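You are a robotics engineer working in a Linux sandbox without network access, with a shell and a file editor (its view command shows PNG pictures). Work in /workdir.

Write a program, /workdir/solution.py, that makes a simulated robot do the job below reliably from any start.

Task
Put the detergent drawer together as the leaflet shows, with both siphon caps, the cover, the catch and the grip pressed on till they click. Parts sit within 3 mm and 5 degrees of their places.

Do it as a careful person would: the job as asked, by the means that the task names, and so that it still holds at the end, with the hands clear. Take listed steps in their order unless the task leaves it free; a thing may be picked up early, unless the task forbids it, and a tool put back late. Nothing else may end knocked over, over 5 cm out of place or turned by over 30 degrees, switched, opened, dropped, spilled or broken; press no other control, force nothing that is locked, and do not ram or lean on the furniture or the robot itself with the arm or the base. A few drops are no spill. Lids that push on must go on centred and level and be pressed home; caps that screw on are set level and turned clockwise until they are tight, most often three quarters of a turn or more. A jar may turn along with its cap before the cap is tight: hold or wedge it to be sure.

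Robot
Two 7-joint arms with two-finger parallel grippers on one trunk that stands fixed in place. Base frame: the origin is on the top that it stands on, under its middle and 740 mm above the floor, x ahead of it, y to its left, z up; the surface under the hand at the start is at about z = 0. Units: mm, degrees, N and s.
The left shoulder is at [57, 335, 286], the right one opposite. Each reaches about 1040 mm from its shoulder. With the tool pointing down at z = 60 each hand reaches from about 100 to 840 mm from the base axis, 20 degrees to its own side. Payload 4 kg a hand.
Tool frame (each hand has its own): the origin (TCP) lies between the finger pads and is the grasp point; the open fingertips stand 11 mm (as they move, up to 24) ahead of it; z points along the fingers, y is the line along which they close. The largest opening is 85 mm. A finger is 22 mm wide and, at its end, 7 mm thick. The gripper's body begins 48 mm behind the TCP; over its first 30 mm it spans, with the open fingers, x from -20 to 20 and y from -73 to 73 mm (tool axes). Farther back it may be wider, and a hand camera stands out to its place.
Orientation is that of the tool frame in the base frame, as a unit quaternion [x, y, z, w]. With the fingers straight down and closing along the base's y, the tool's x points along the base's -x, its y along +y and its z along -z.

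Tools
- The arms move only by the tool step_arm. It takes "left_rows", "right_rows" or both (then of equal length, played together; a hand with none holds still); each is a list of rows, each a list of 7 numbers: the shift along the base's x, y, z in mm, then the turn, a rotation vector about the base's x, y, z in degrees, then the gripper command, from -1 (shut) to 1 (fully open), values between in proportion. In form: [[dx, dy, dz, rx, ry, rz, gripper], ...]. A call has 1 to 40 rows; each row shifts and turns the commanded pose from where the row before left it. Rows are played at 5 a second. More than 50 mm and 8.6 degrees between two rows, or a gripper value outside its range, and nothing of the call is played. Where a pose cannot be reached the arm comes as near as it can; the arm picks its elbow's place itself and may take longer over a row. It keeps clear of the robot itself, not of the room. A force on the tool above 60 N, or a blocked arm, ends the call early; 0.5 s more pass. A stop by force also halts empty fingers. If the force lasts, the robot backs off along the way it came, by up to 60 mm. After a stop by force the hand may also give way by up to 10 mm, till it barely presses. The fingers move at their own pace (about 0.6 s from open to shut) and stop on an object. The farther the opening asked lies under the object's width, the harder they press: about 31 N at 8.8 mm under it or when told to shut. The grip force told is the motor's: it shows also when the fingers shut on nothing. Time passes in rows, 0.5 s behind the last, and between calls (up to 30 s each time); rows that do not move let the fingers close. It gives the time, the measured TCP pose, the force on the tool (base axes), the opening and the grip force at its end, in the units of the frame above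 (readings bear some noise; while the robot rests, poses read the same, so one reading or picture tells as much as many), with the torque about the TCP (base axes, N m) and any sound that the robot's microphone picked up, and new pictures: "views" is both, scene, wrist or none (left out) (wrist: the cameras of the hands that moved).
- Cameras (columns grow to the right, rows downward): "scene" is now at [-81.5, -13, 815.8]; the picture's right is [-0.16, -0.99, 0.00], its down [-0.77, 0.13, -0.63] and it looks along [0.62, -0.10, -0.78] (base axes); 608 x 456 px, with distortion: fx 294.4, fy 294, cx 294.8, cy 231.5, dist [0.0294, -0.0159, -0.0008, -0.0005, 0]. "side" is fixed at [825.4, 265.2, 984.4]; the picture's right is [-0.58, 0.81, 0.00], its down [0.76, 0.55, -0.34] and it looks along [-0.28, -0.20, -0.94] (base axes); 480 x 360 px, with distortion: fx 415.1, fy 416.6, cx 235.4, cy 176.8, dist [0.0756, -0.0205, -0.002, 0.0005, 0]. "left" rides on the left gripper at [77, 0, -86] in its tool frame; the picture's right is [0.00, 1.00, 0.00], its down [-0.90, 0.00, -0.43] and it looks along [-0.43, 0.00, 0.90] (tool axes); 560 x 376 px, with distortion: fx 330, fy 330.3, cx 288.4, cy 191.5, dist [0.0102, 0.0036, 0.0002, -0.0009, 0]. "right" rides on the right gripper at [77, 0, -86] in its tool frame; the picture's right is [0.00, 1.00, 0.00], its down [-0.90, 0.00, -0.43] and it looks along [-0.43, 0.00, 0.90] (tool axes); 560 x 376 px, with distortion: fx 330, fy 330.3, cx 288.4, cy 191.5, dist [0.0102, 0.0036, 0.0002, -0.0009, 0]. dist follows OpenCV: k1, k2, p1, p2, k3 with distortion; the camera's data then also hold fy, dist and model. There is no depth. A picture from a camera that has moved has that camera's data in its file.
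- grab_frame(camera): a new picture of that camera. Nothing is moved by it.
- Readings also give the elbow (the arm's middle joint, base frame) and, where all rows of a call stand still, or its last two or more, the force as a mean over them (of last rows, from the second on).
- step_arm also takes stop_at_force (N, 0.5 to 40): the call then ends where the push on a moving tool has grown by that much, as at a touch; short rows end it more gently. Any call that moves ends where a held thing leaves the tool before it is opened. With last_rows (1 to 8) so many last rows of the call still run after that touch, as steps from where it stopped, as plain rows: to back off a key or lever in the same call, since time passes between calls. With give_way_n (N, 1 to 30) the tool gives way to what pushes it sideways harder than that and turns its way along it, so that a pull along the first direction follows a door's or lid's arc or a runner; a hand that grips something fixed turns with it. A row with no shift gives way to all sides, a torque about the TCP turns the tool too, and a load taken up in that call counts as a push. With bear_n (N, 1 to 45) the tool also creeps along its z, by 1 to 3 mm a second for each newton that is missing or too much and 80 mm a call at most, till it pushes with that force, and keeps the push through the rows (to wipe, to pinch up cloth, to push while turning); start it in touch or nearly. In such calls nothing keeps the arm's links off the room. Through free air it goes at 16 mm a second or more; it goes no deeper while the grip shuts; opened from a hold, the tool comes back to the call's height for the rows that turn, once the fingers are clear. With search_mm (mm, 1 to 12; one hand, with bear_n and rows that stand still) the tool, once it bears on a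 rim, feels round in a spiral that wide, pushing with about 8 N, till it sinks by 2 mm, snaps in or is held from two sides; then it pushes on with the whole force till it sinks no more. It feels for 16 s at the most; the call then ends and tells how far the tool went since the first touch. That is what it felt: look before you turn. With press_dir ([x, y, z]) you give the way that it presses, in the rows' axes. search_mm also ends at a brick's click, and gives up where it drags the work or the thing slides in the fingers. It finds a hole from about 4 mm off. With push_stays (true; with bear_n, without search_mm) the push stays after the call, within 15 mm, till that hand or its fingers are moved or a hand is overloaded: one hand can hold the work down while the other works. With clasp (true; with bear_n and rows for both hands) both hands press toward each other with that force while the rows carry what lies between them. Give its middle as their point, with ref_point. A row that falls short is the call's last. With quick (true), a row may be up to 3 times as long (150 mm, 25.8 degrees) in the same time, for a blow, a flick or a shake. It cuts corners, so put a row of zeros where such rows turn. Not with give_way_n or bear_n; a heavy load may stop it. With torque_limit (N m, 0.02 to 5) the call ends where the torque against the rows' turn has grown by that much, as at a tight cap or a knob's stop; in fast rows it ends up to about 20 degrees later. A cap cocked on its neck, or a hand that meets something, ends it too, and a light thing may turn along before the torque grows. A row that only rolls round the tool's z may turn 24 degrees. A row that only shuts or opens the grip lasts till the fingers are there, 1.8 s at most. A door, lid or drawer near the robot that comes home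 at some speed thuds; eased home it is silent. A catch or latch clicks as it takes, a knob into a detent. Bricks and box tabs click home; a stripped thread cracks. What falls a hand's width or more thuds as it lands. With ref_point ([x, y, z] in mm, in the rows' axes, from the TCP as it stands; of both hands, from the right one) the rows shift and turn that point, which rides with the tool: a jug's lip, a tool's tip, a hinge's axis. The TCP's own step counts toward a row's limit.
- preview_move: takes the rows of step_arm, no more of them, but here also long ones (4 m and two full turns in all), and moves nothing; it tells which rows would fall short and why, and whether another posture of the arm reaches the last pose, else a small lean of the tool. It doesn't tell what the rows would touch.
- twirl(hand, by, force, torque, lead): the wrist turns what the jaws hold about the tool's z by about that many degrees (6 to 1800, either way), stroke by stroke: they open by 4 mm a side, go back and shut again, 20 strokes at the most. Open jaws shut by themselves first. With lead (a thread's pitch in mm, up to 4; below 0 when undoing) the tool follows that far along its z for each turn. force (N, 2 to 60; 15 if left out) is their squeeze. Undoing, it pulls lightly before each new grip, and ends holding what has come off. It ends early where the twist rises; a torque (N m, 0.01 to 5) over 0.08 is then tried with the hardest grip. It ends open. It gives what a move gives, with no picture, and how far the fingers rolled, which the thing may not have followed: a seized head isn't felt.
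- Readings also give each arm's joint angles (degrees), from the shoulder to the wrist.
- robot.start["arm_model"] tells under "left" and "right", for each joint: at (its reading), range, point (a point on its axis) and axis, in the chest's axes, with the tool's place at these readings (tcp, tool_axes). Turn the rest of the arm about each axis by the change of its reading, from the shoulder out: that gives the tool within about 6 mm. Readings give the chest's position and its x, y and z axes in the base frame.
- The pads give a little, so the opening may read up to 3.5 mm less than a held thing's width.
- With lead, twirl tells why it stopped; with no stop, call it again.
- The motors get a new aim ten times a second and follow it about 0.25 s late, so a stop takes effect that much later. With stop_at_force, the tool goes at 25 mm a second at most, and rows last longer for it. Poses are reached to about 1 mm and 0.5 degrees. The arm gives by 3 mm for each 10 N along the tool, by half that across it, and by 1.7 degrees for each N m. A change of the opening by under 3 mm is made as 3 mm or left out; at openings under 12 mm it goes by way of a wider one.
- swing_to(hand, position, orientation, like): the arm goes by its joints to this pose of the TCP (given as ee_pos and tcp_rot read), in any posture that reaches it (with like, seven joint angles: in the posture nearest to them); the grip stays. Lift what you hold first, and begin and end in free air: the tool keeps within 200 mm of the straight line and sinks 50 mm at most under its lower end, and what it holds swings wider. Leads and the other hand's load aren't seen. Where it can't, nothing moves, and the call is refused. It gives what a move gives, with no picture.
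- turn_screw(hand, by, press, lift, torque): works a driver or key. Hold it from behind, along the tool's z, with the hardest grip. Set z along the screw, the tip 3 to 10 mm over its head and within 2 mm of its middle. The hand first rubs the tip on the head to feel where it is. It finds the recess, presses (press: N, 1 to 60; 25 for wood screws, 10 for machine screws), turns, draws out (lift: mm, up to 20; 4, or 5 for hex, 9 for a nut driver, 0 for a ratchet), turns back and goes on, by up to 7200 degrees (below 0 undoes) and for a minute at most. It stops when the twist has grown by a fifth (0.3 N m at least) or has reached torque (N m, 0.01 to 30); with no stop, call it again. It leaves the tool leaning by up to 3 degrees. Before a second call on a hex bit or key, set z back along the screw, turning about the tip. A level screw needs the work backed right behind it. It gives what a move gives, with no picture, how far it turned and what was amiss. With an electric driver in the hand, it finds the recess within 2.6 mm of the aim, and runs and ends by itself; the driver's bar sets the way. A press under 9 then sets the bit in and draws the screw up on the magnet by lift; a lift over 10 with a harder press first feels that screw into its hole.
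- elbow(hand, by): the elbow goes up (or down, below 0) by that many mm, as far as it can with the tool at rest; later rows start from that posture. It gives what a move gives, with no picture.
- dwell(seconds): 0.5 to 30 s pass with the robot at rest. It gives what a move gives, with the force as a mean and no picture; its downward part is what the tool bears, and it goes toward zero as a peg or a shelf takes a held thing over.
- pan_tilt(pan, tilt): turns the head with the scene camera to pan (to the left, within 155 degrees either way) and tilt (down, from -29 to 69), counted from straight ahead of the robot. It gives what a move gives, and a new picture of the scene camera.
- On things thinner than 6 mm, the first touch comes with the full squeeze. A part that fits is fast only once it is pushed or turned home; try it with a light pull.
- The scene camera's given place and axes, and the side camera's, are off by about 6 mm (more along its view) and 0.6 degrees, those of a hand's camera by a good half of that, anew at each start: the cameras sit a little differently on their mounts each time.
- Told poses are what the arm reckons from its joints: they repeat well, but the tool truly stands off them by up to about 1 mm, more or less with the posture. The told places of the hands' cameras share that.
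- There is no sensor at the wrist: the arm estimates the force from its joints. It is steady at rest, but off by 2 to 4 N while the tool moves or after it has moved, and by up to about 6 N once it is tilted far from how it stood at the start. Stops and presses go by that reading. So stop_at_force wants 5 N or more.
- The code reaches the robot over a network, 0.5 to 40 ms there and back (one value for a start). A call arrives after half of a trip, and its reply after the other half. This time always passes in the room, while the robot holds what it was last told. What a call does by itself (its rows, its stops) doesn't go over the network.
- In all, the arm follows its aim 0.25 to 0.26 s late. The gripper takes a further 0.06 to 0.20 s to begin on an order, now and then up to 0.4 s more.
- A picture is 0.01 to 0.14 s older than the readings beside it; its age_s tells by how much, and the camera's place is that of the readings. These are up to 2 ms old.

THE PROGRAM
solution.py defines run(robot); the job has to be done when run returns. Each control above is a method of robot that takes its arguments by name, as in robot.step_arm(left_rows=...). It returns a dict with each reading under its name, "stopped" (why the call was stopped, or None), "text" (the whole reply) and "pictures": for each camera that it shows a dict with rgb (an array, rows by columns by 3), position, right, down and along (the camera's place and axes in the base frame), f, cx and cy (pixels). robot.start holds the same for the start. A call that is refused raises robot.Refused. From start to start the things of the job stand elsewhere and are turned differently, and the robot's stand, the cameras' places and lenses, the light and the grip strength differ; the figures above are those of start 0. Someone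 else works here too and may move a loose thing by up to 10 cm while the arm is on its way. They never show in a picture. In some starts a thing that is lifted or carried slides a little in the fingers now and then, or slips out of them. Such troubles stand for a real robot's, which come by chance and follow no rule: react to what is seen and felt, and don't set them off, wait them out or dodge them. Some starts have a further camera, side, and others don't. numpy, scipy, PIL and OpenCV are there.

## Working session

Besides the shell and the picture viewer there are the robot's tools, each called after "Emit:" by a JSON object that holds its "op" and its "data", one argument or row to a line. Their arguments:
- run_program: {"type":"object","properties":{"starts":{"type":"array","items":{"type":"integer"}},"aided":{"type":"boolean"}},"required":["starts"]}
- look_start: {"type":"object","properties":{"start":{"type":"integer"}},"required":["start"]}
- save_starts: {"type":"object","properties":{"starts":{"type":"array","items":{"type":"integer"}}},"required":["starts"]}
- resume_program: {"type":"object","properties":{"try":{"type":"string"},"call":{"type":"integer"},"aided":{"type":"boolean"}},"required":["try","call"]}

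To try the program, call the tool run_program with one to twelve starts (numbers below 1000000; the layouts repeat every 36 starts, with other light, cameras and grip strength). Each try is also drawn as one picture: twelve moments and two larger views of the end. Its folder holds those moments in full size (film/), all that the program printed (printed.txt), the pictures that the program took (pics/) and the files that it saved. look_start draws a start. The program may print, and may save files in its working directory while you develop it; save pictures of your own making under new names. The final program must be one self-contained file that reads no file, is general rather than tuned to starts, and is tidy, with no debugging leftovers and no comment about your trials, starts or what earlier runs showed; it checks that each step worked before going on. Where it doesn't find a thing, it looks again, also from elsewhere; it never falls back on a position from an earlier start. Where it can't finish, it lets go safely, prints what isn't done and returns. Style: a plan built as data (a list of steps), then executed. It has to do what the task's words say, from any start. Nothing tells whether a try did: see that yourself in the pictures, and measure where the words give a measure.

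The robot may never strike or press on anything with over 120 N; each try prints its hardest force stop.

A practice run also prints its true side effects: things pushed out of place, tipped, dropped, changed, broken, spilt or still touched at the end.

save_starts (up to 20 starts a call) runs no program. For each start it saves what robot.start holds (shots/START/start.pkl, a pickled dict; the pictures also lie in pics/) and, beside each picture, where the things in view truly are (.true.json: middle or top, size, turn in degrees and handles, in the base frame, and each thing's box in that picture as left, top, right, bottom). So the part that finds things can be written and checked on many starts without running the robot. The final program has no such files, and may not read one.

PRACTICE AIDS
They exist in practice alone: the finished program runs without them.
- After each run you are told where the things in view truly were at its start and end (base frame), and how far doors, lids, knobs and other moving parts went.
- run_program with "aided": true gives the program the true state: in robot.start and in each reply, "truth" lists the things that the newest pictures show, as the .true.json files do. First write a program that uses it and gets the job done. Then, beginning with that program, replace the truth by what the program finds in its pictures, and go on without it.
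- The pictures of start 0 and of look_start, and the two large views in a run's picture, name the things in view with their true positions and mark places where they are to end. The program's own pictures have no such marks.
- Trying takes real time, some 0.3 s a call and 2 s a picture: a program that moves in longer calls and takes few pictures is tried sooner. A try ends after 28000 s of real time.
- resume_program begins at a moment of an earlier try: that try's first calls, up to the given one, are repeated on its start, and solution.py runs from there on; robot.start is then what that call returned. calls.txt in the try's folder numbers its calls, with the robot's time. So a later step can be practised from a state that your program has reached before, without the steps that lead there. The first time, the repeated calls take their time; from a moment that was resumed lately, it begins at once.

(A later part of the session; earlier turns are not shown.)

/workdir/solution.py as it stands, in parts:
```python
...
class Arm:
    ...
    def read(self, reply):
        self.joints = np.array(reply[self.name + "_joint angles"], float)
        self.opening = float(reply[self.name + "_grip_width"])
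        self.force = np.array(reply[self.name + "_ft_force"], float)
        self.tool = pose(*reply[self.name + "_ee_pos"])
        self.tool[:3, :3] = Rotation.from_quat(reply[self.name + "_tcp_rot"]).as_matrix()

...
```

View /workdir/pics/sheet42_114.png

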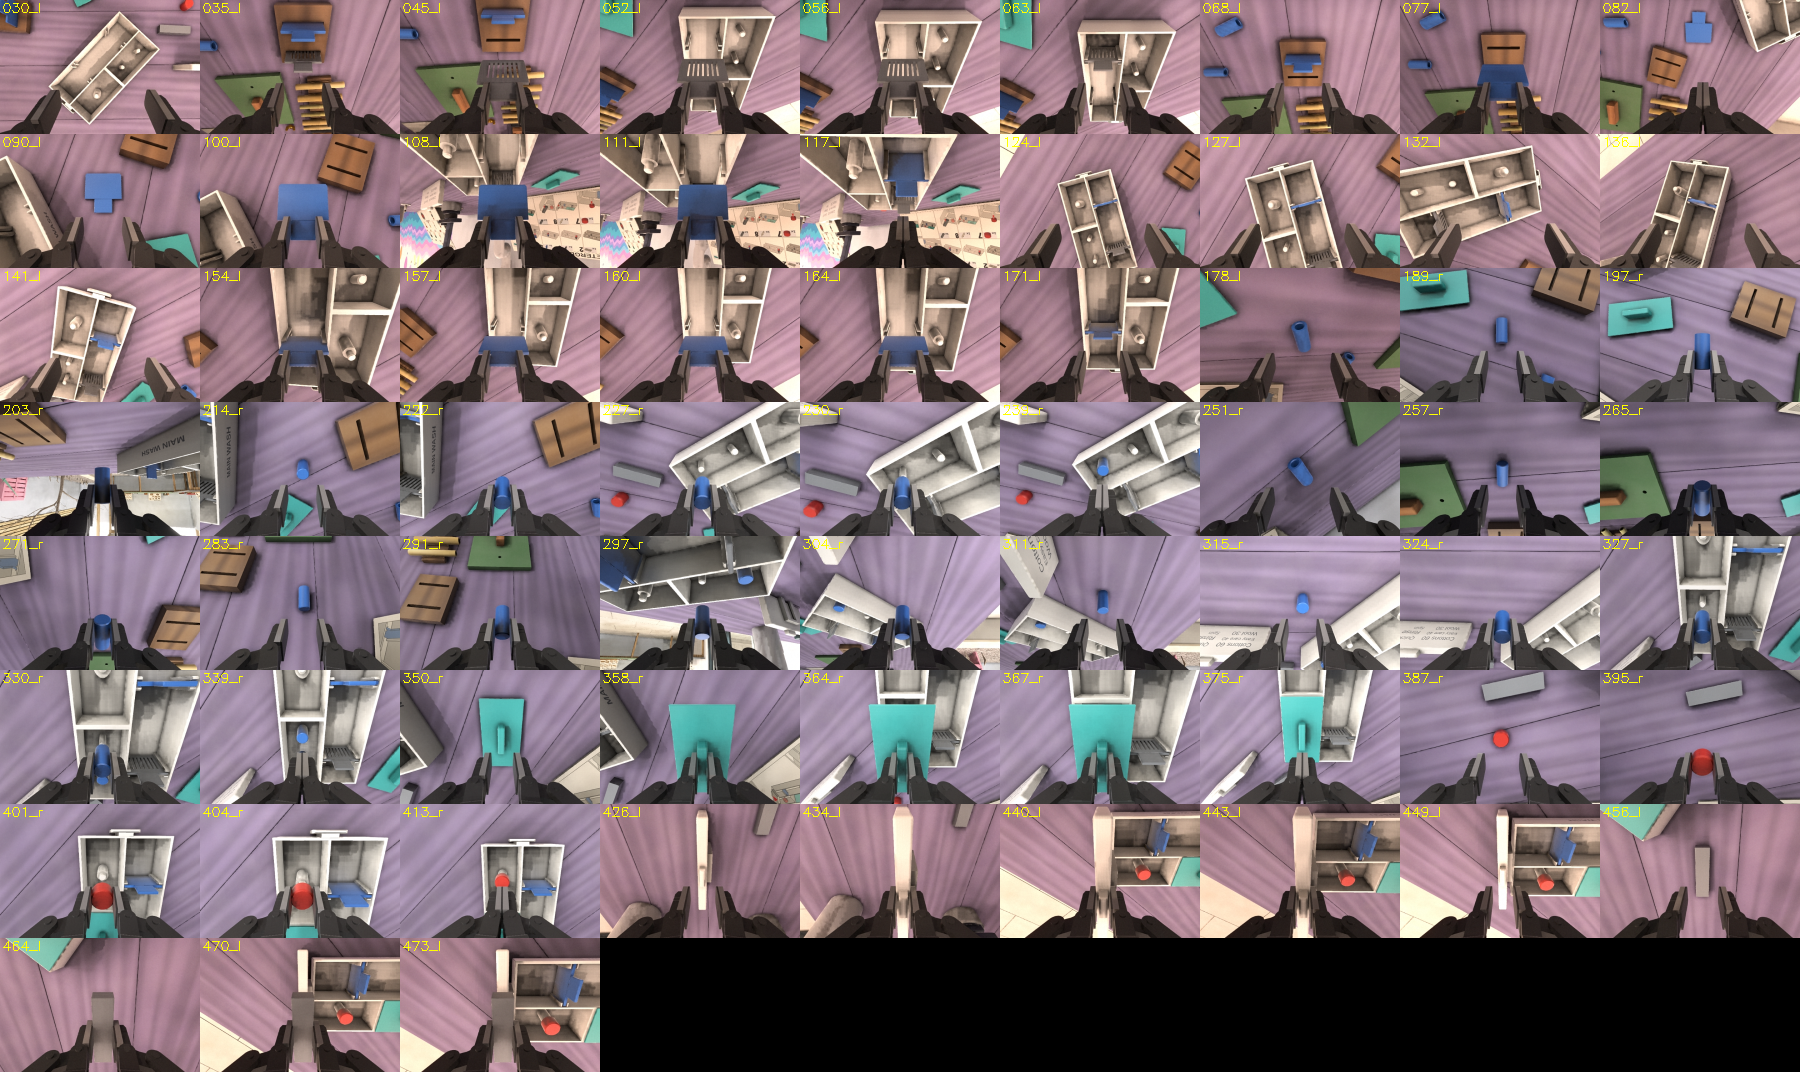

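View /workdir/pics/sheet42_113.png

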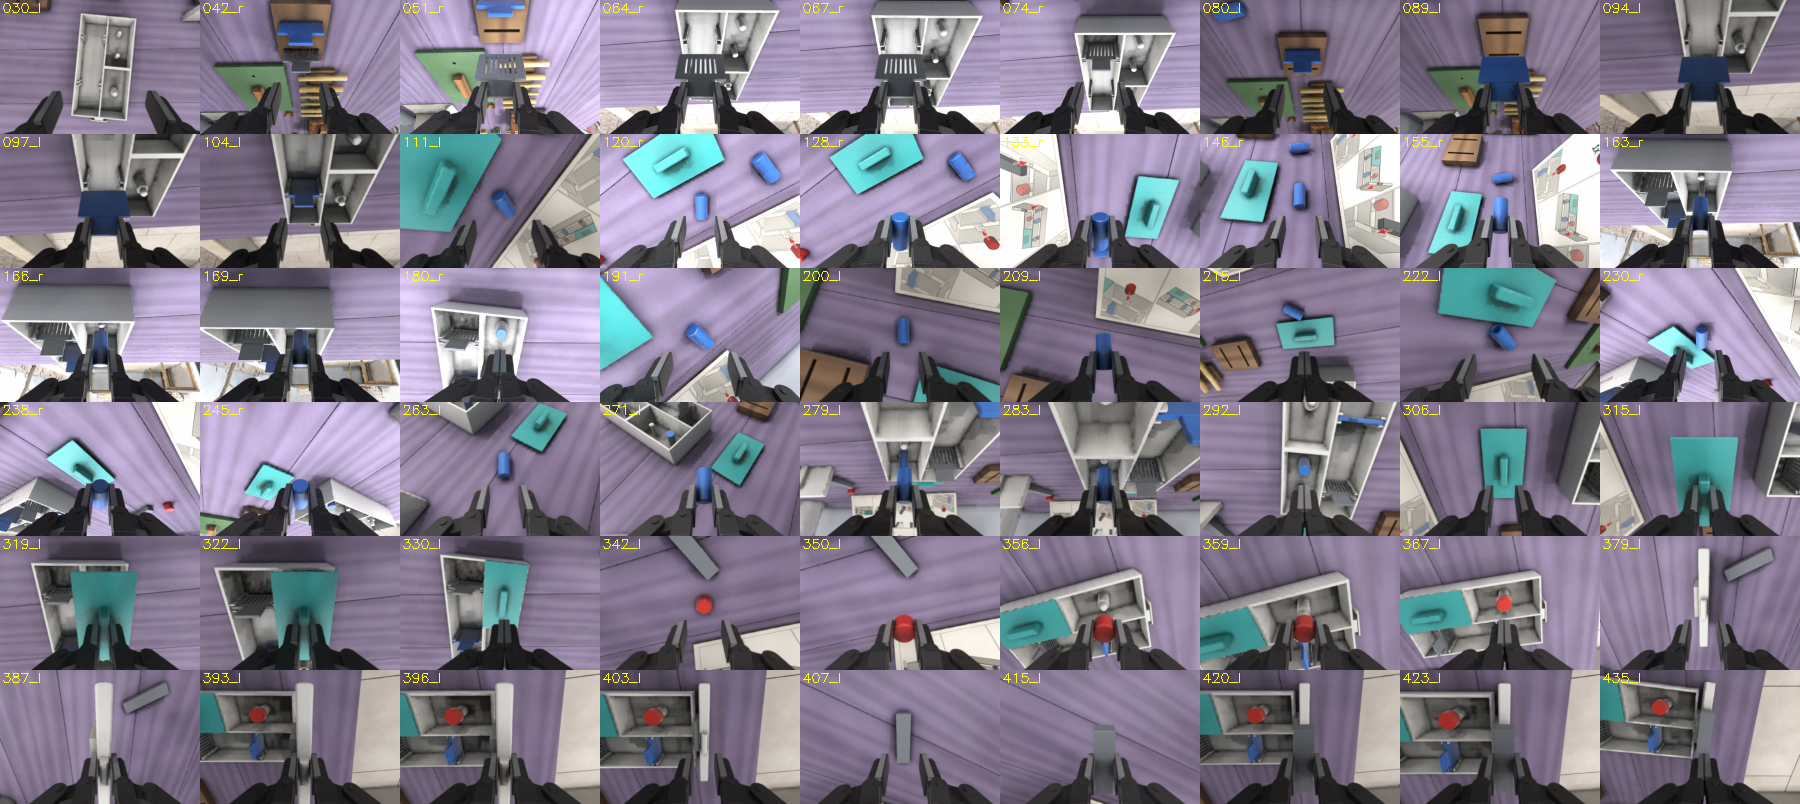

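View /workdir/pics/sheet42_117.png

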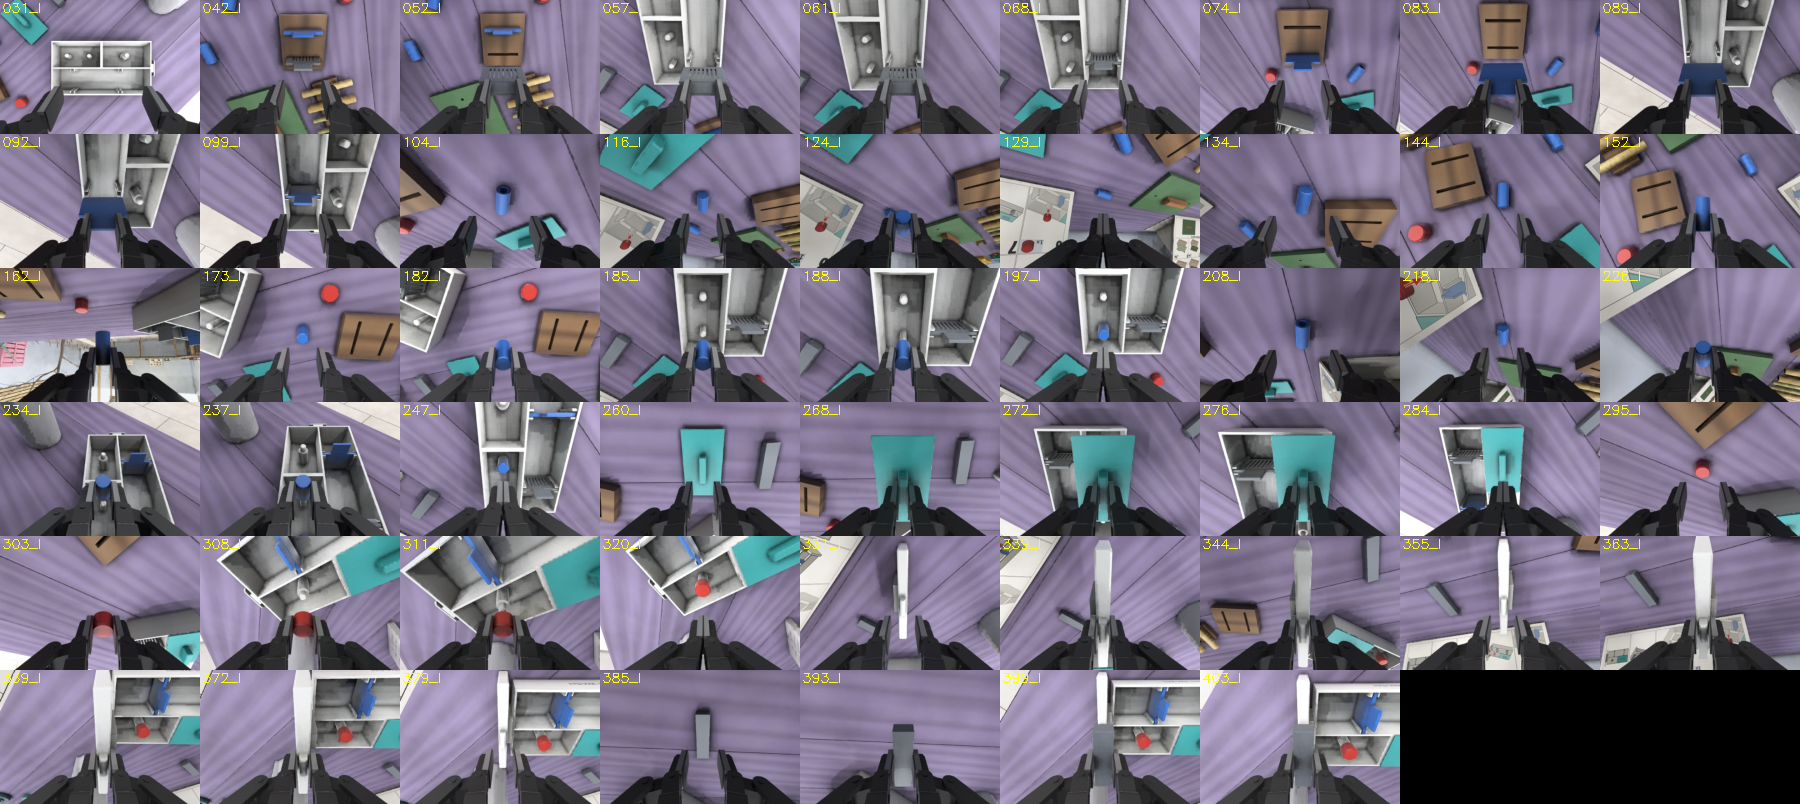

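View /workdir/pics/sheet42_115.png

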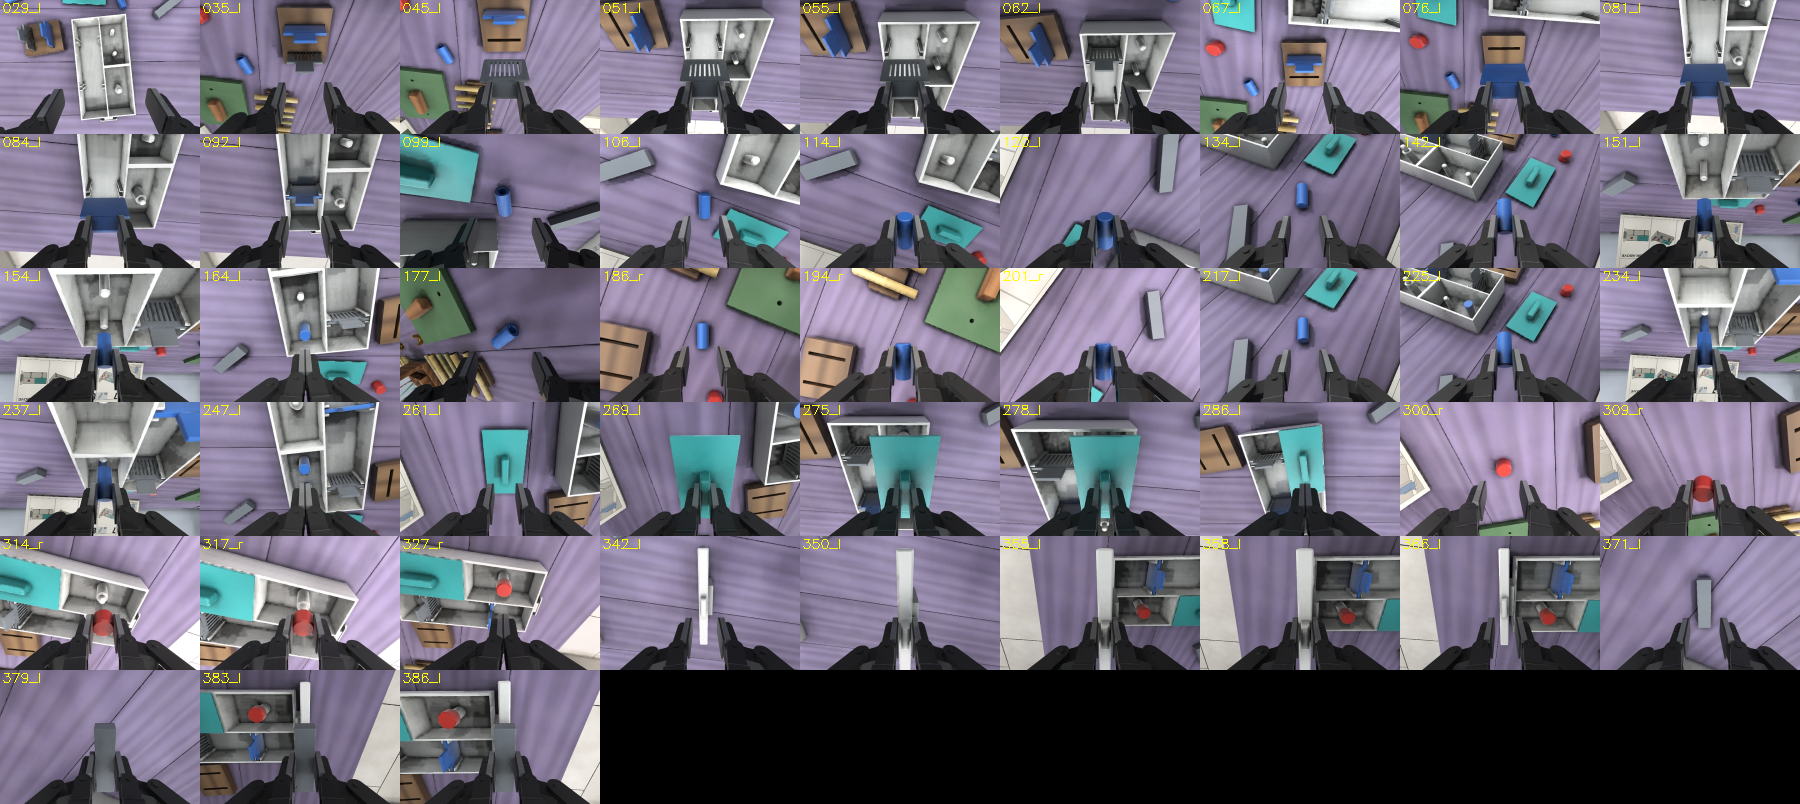

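View /workdir/pics/sheet42_120.png

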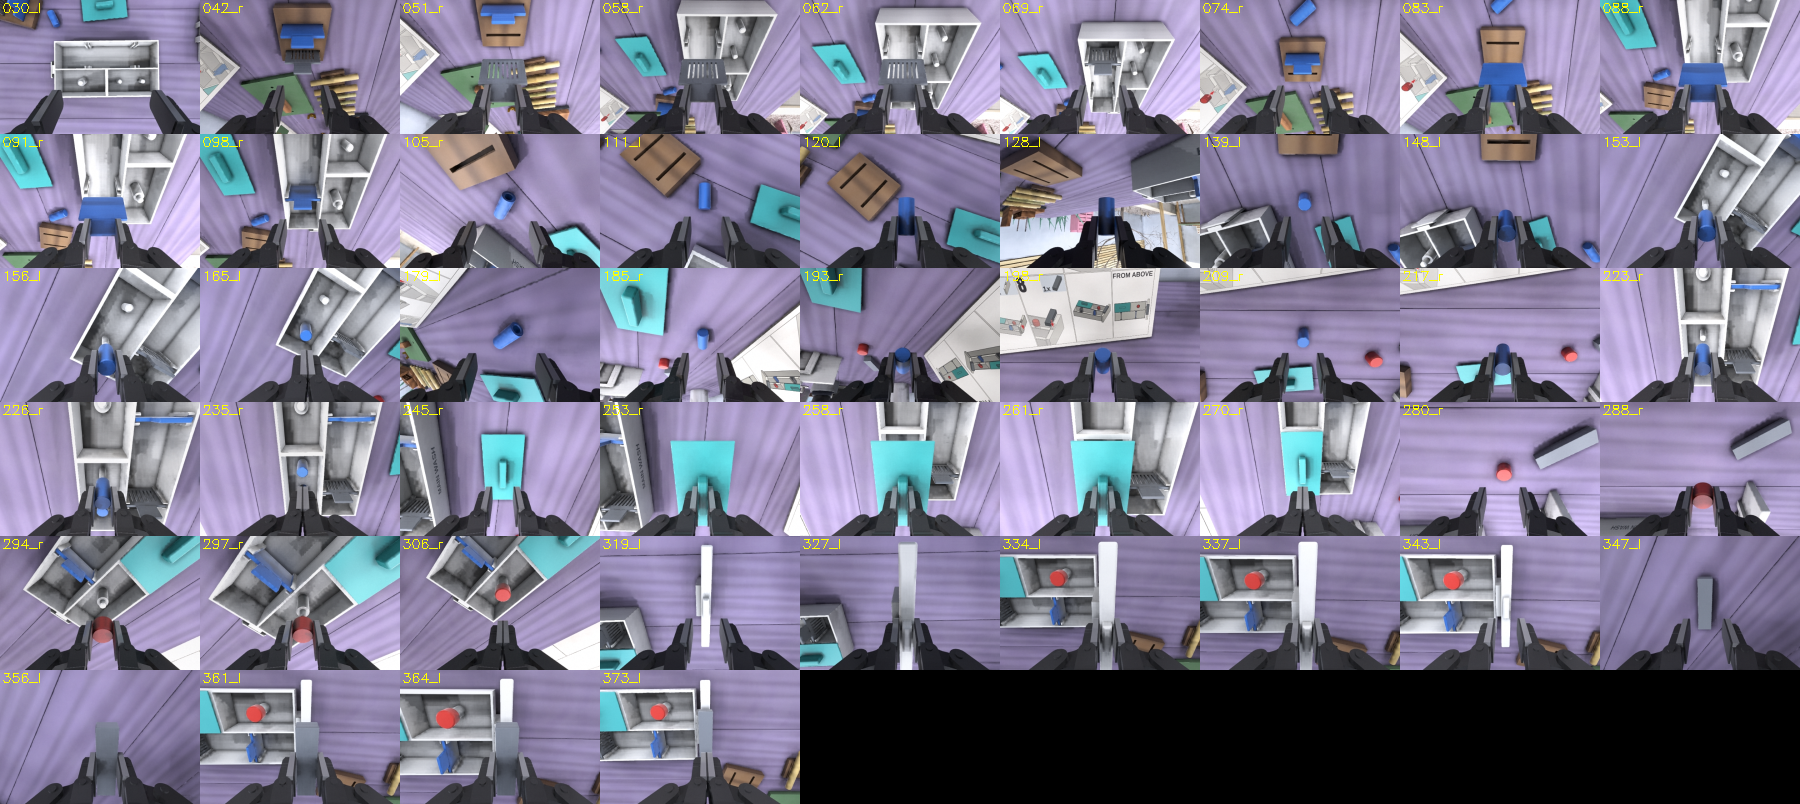

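View /workdir/pics/sheet42_119.png

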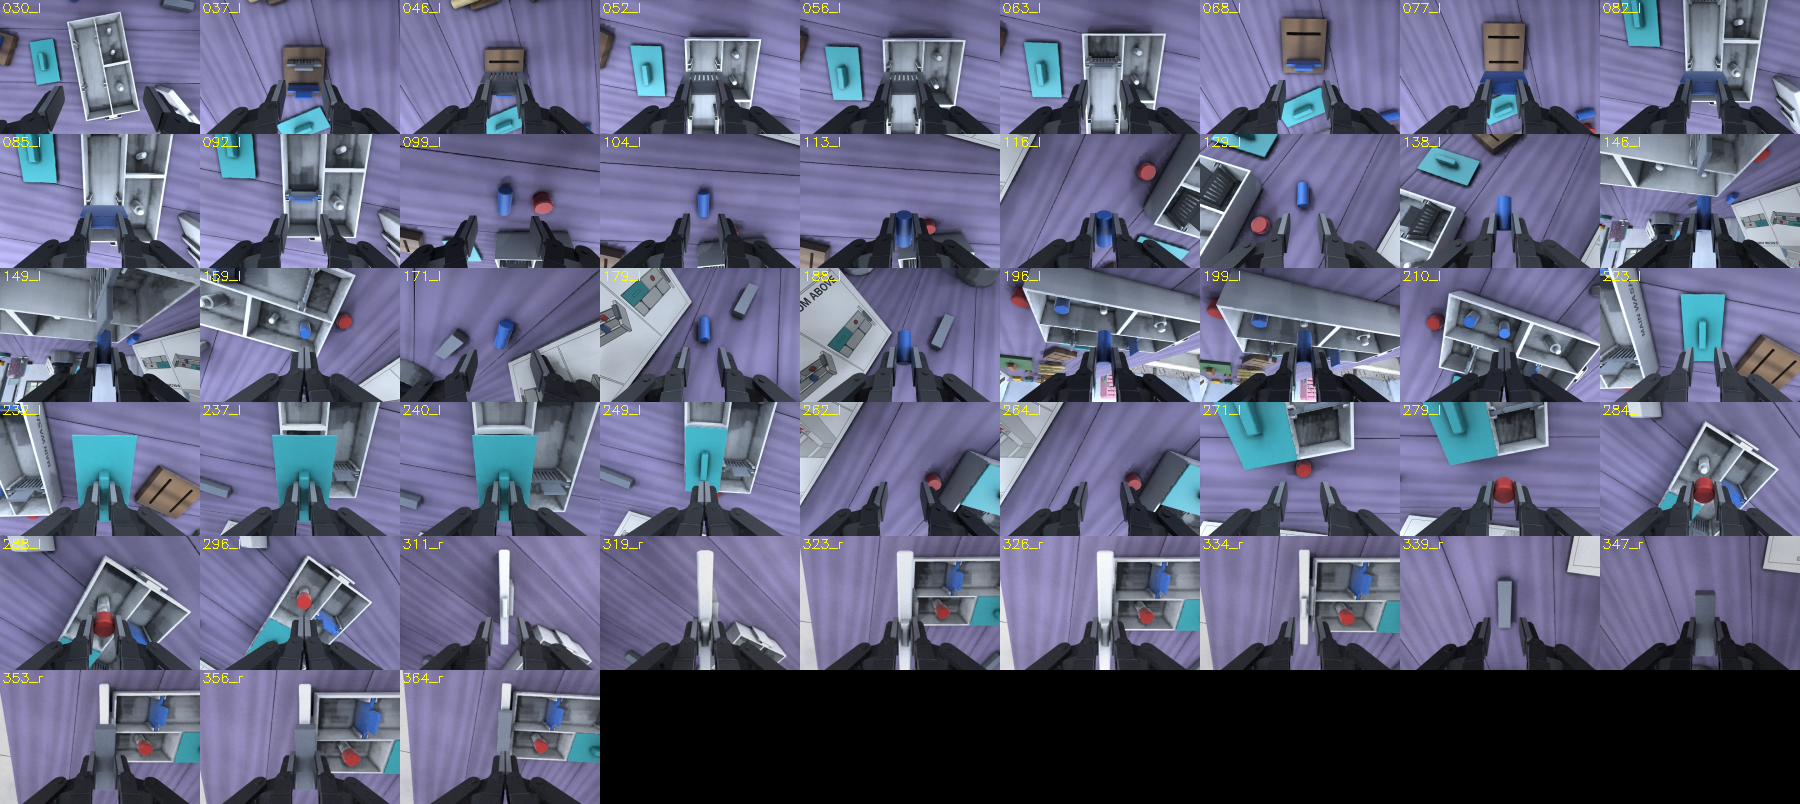

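View /workdir/pics/sheet42_109.png

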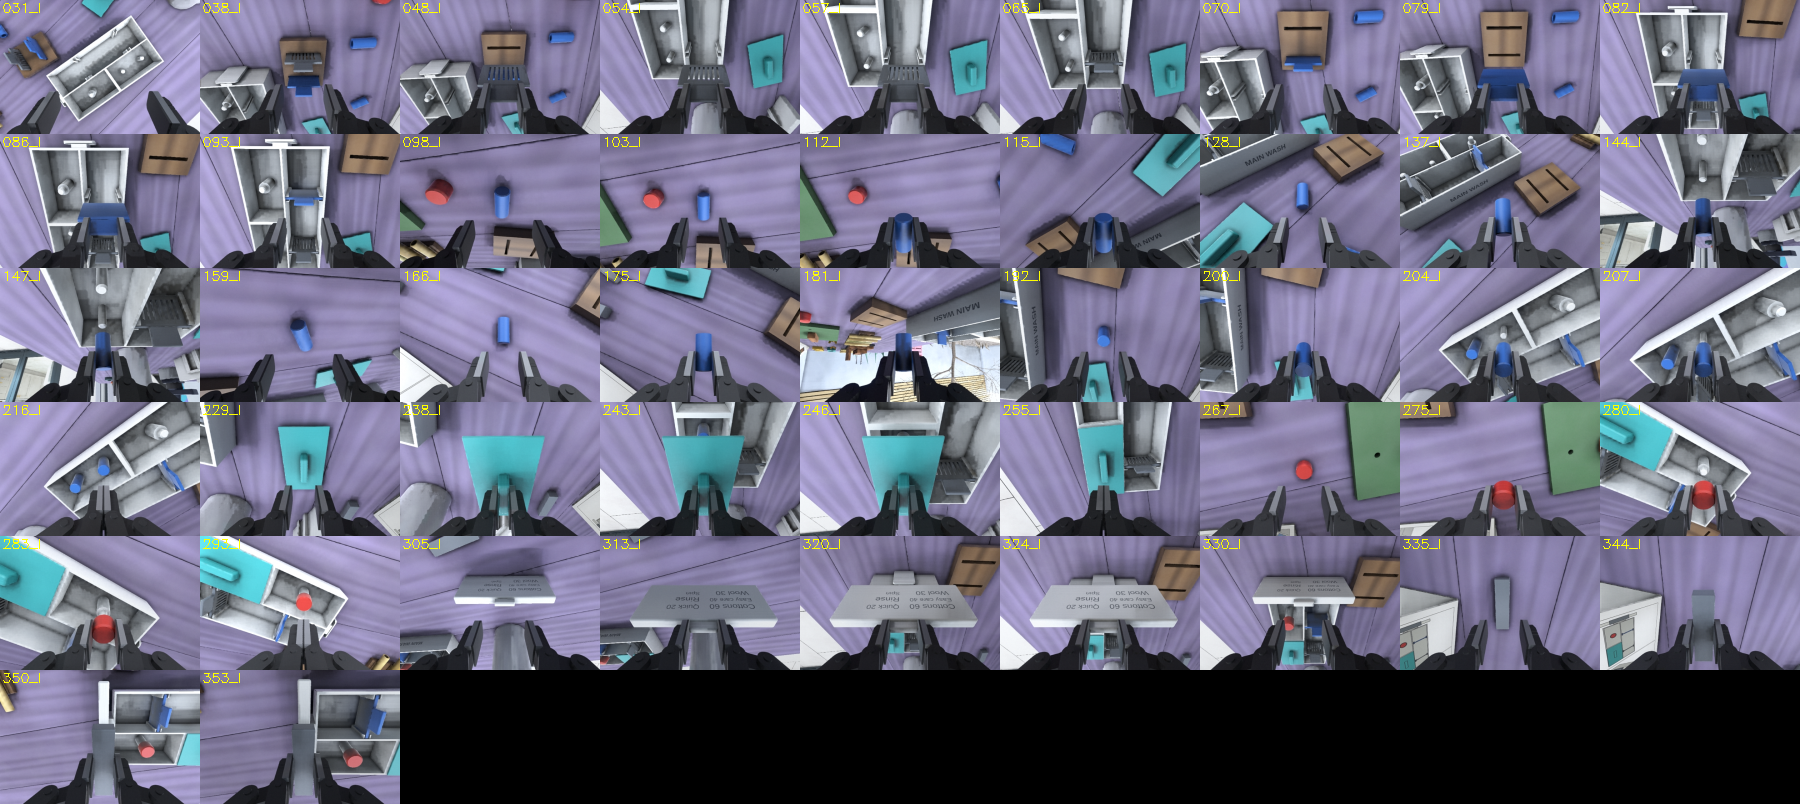

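View /workdir/pics/sheet42_110.png

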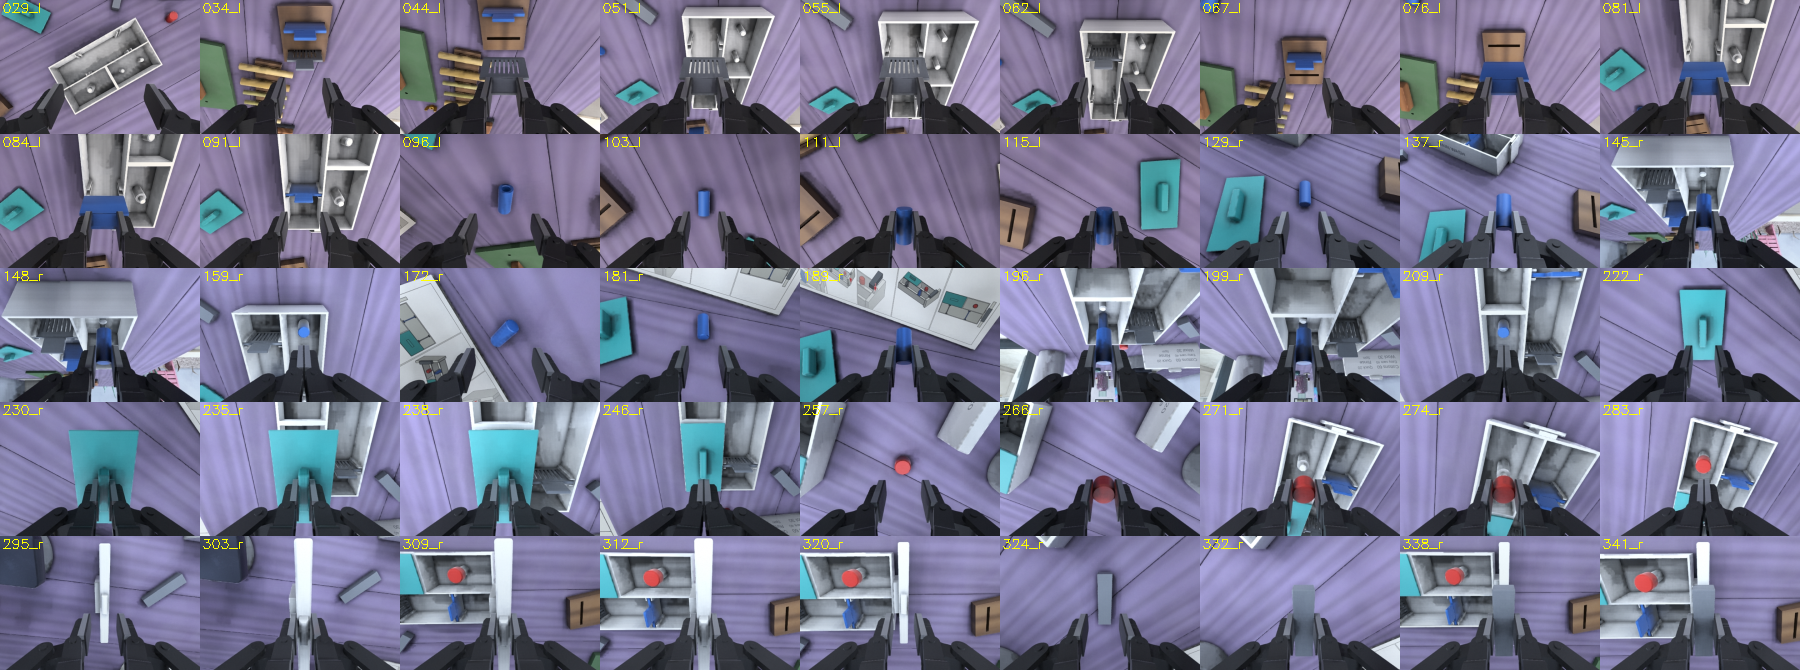

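View /workdir/pics/sheet42_111.png

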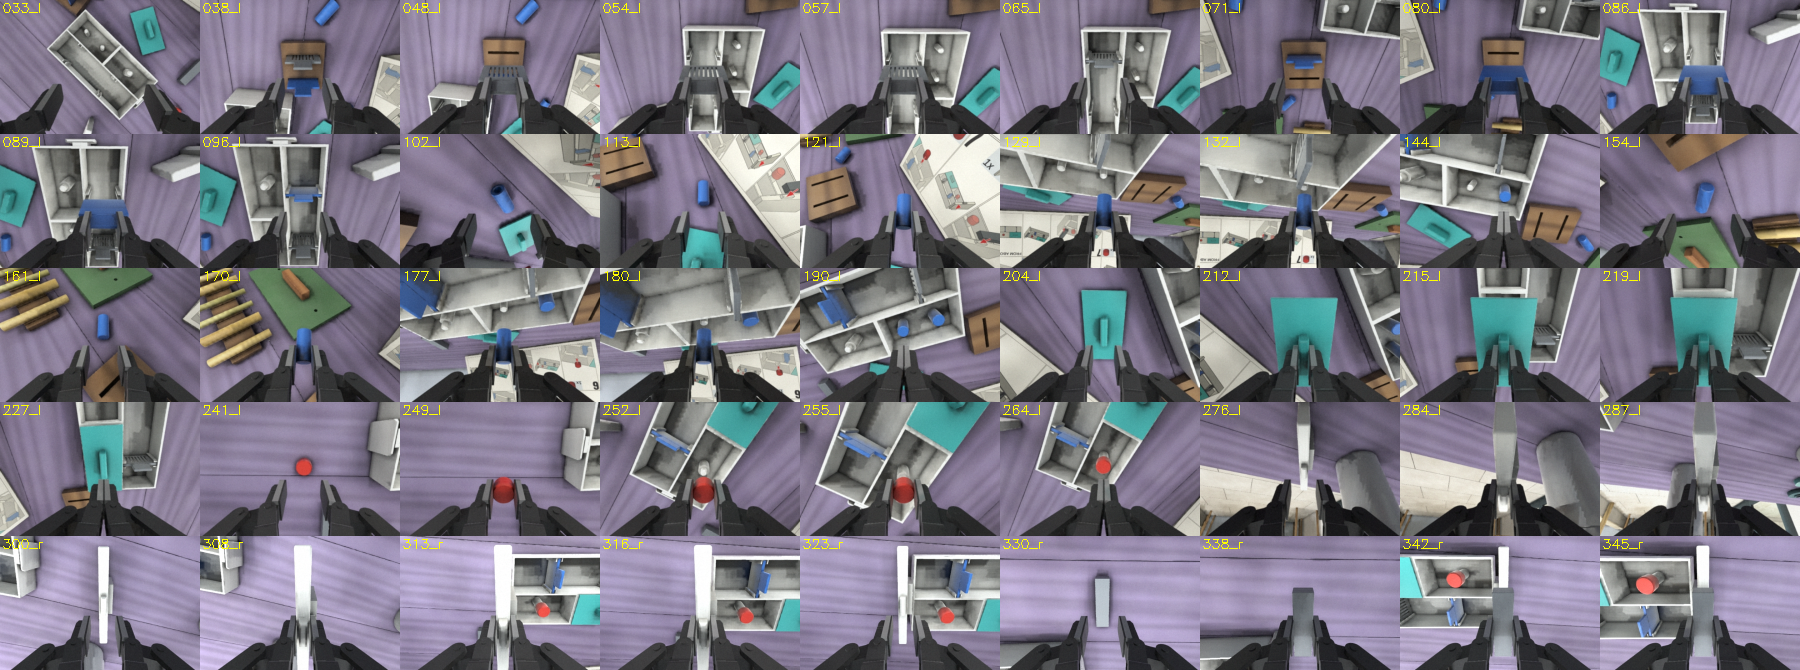

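View /workdir/pics/sheet42_112.png

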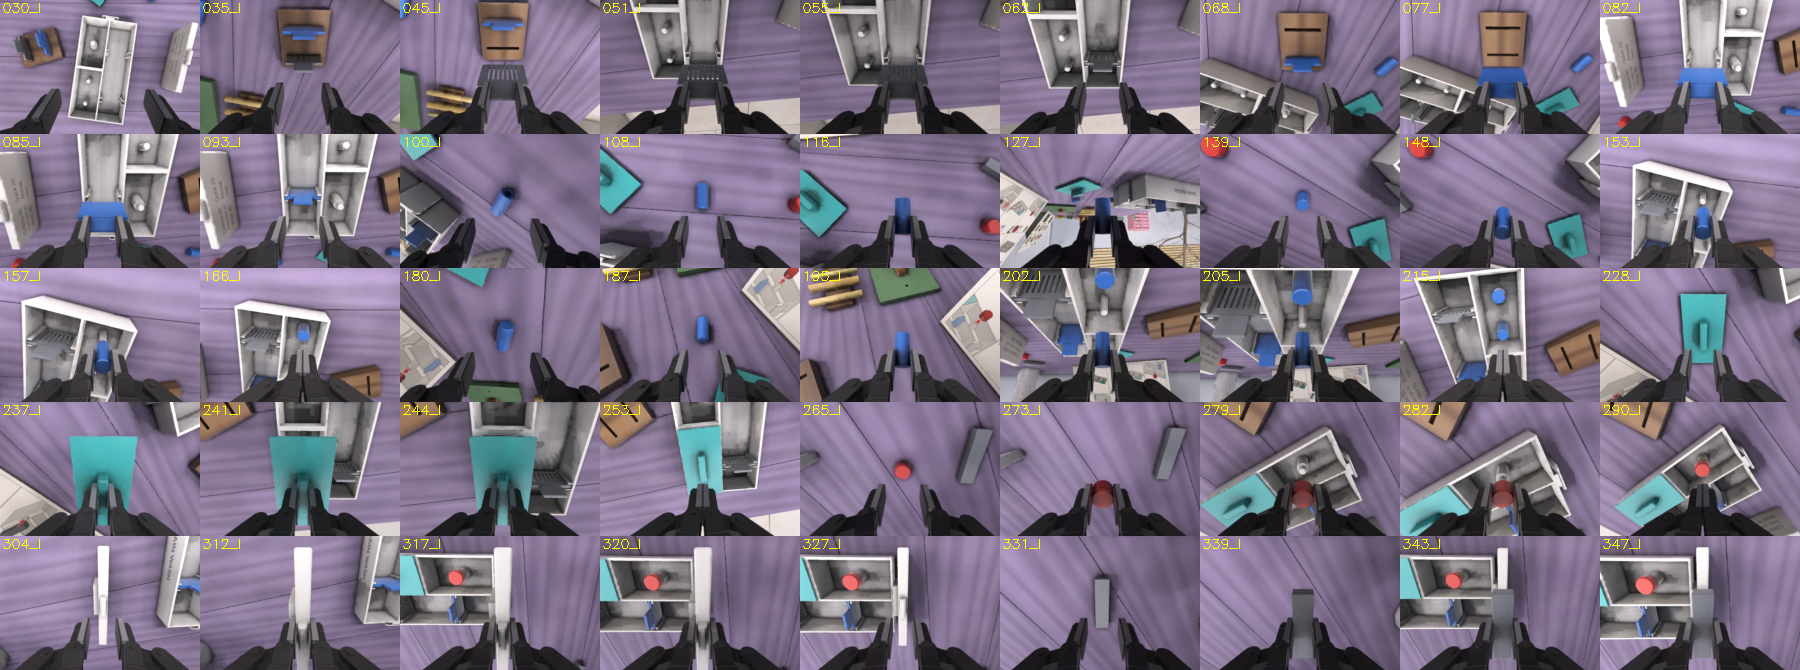

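View /workdir/pics/sheet42_116.png

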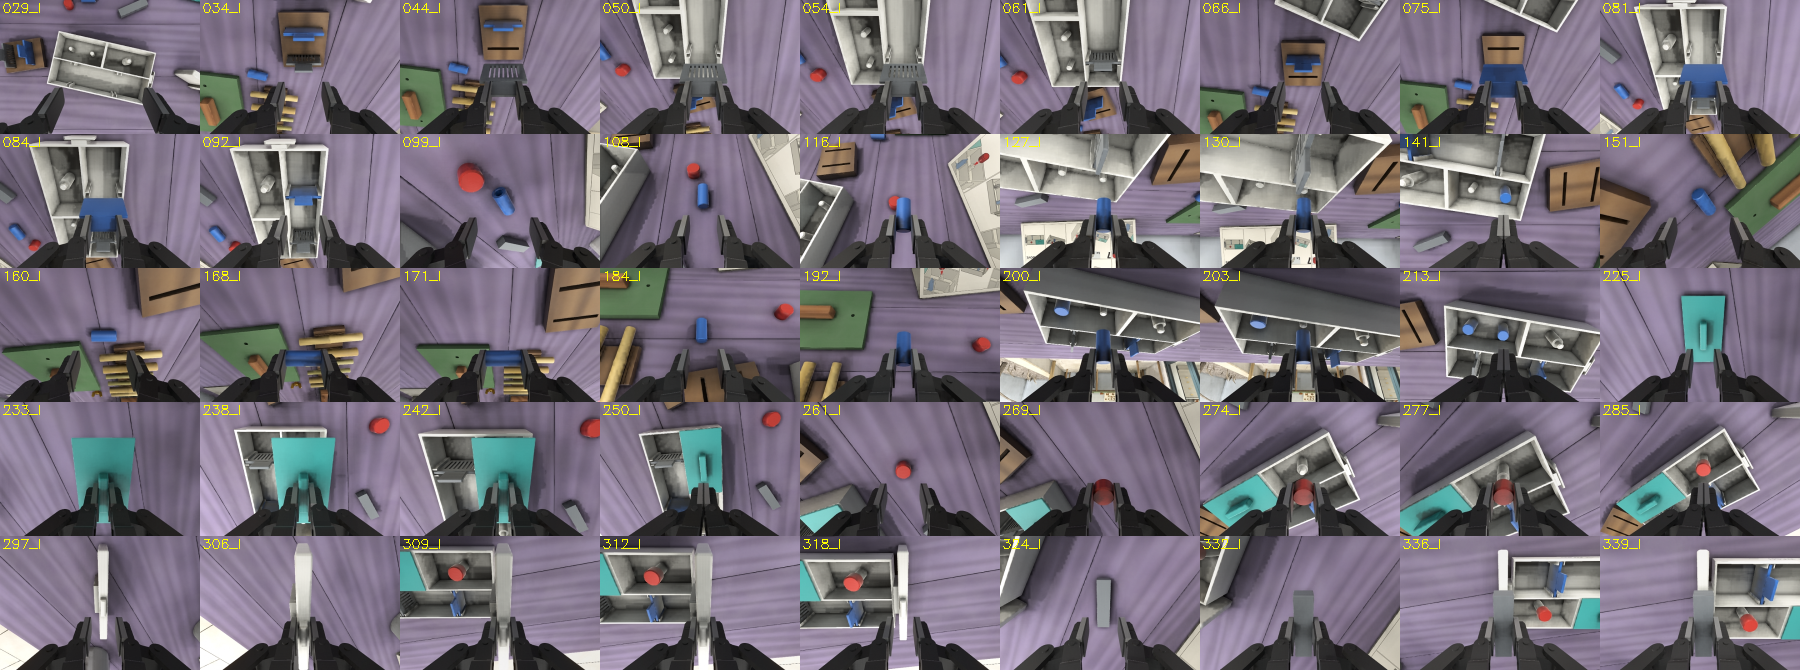

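View /workdir/pics/sheet42_118.png

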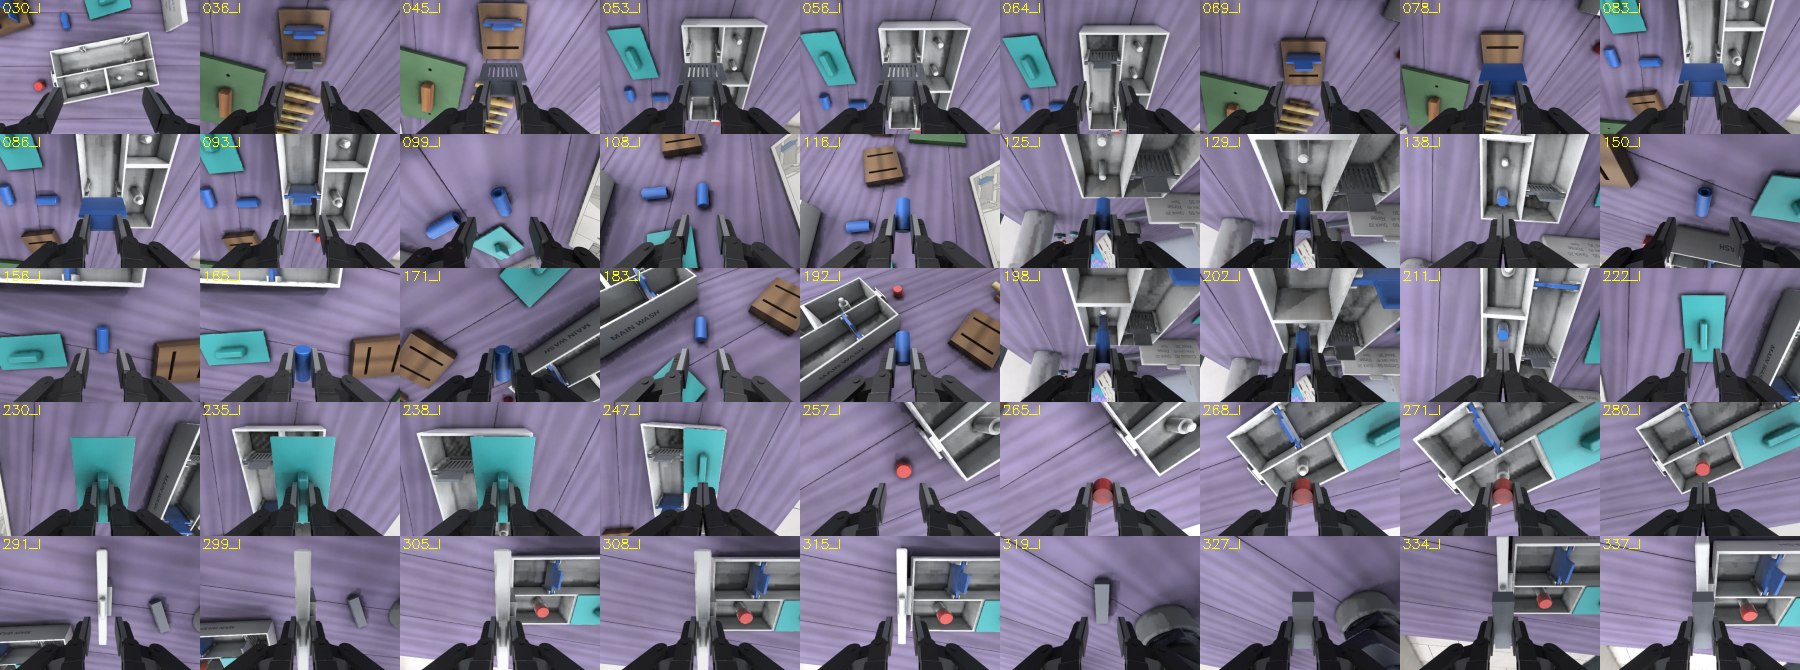

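Emit:
{"op": "run_program", "data": {
  "starts": [26]
}}

```text
start 26: the simulator could not run this start; take another
```

```bash
cd /workdir && md5sum solution.py runs/042_start120/solution.py && python -c "import ast;ast.parse(open('solution.py').read());print('ok')"
```

```text
d41ec2832d417ad781509ab22ffd16cf  solution.py
d41ec2832d417ad781509ab22ffd16cf  runs/042_start120/solution.py
ok
```

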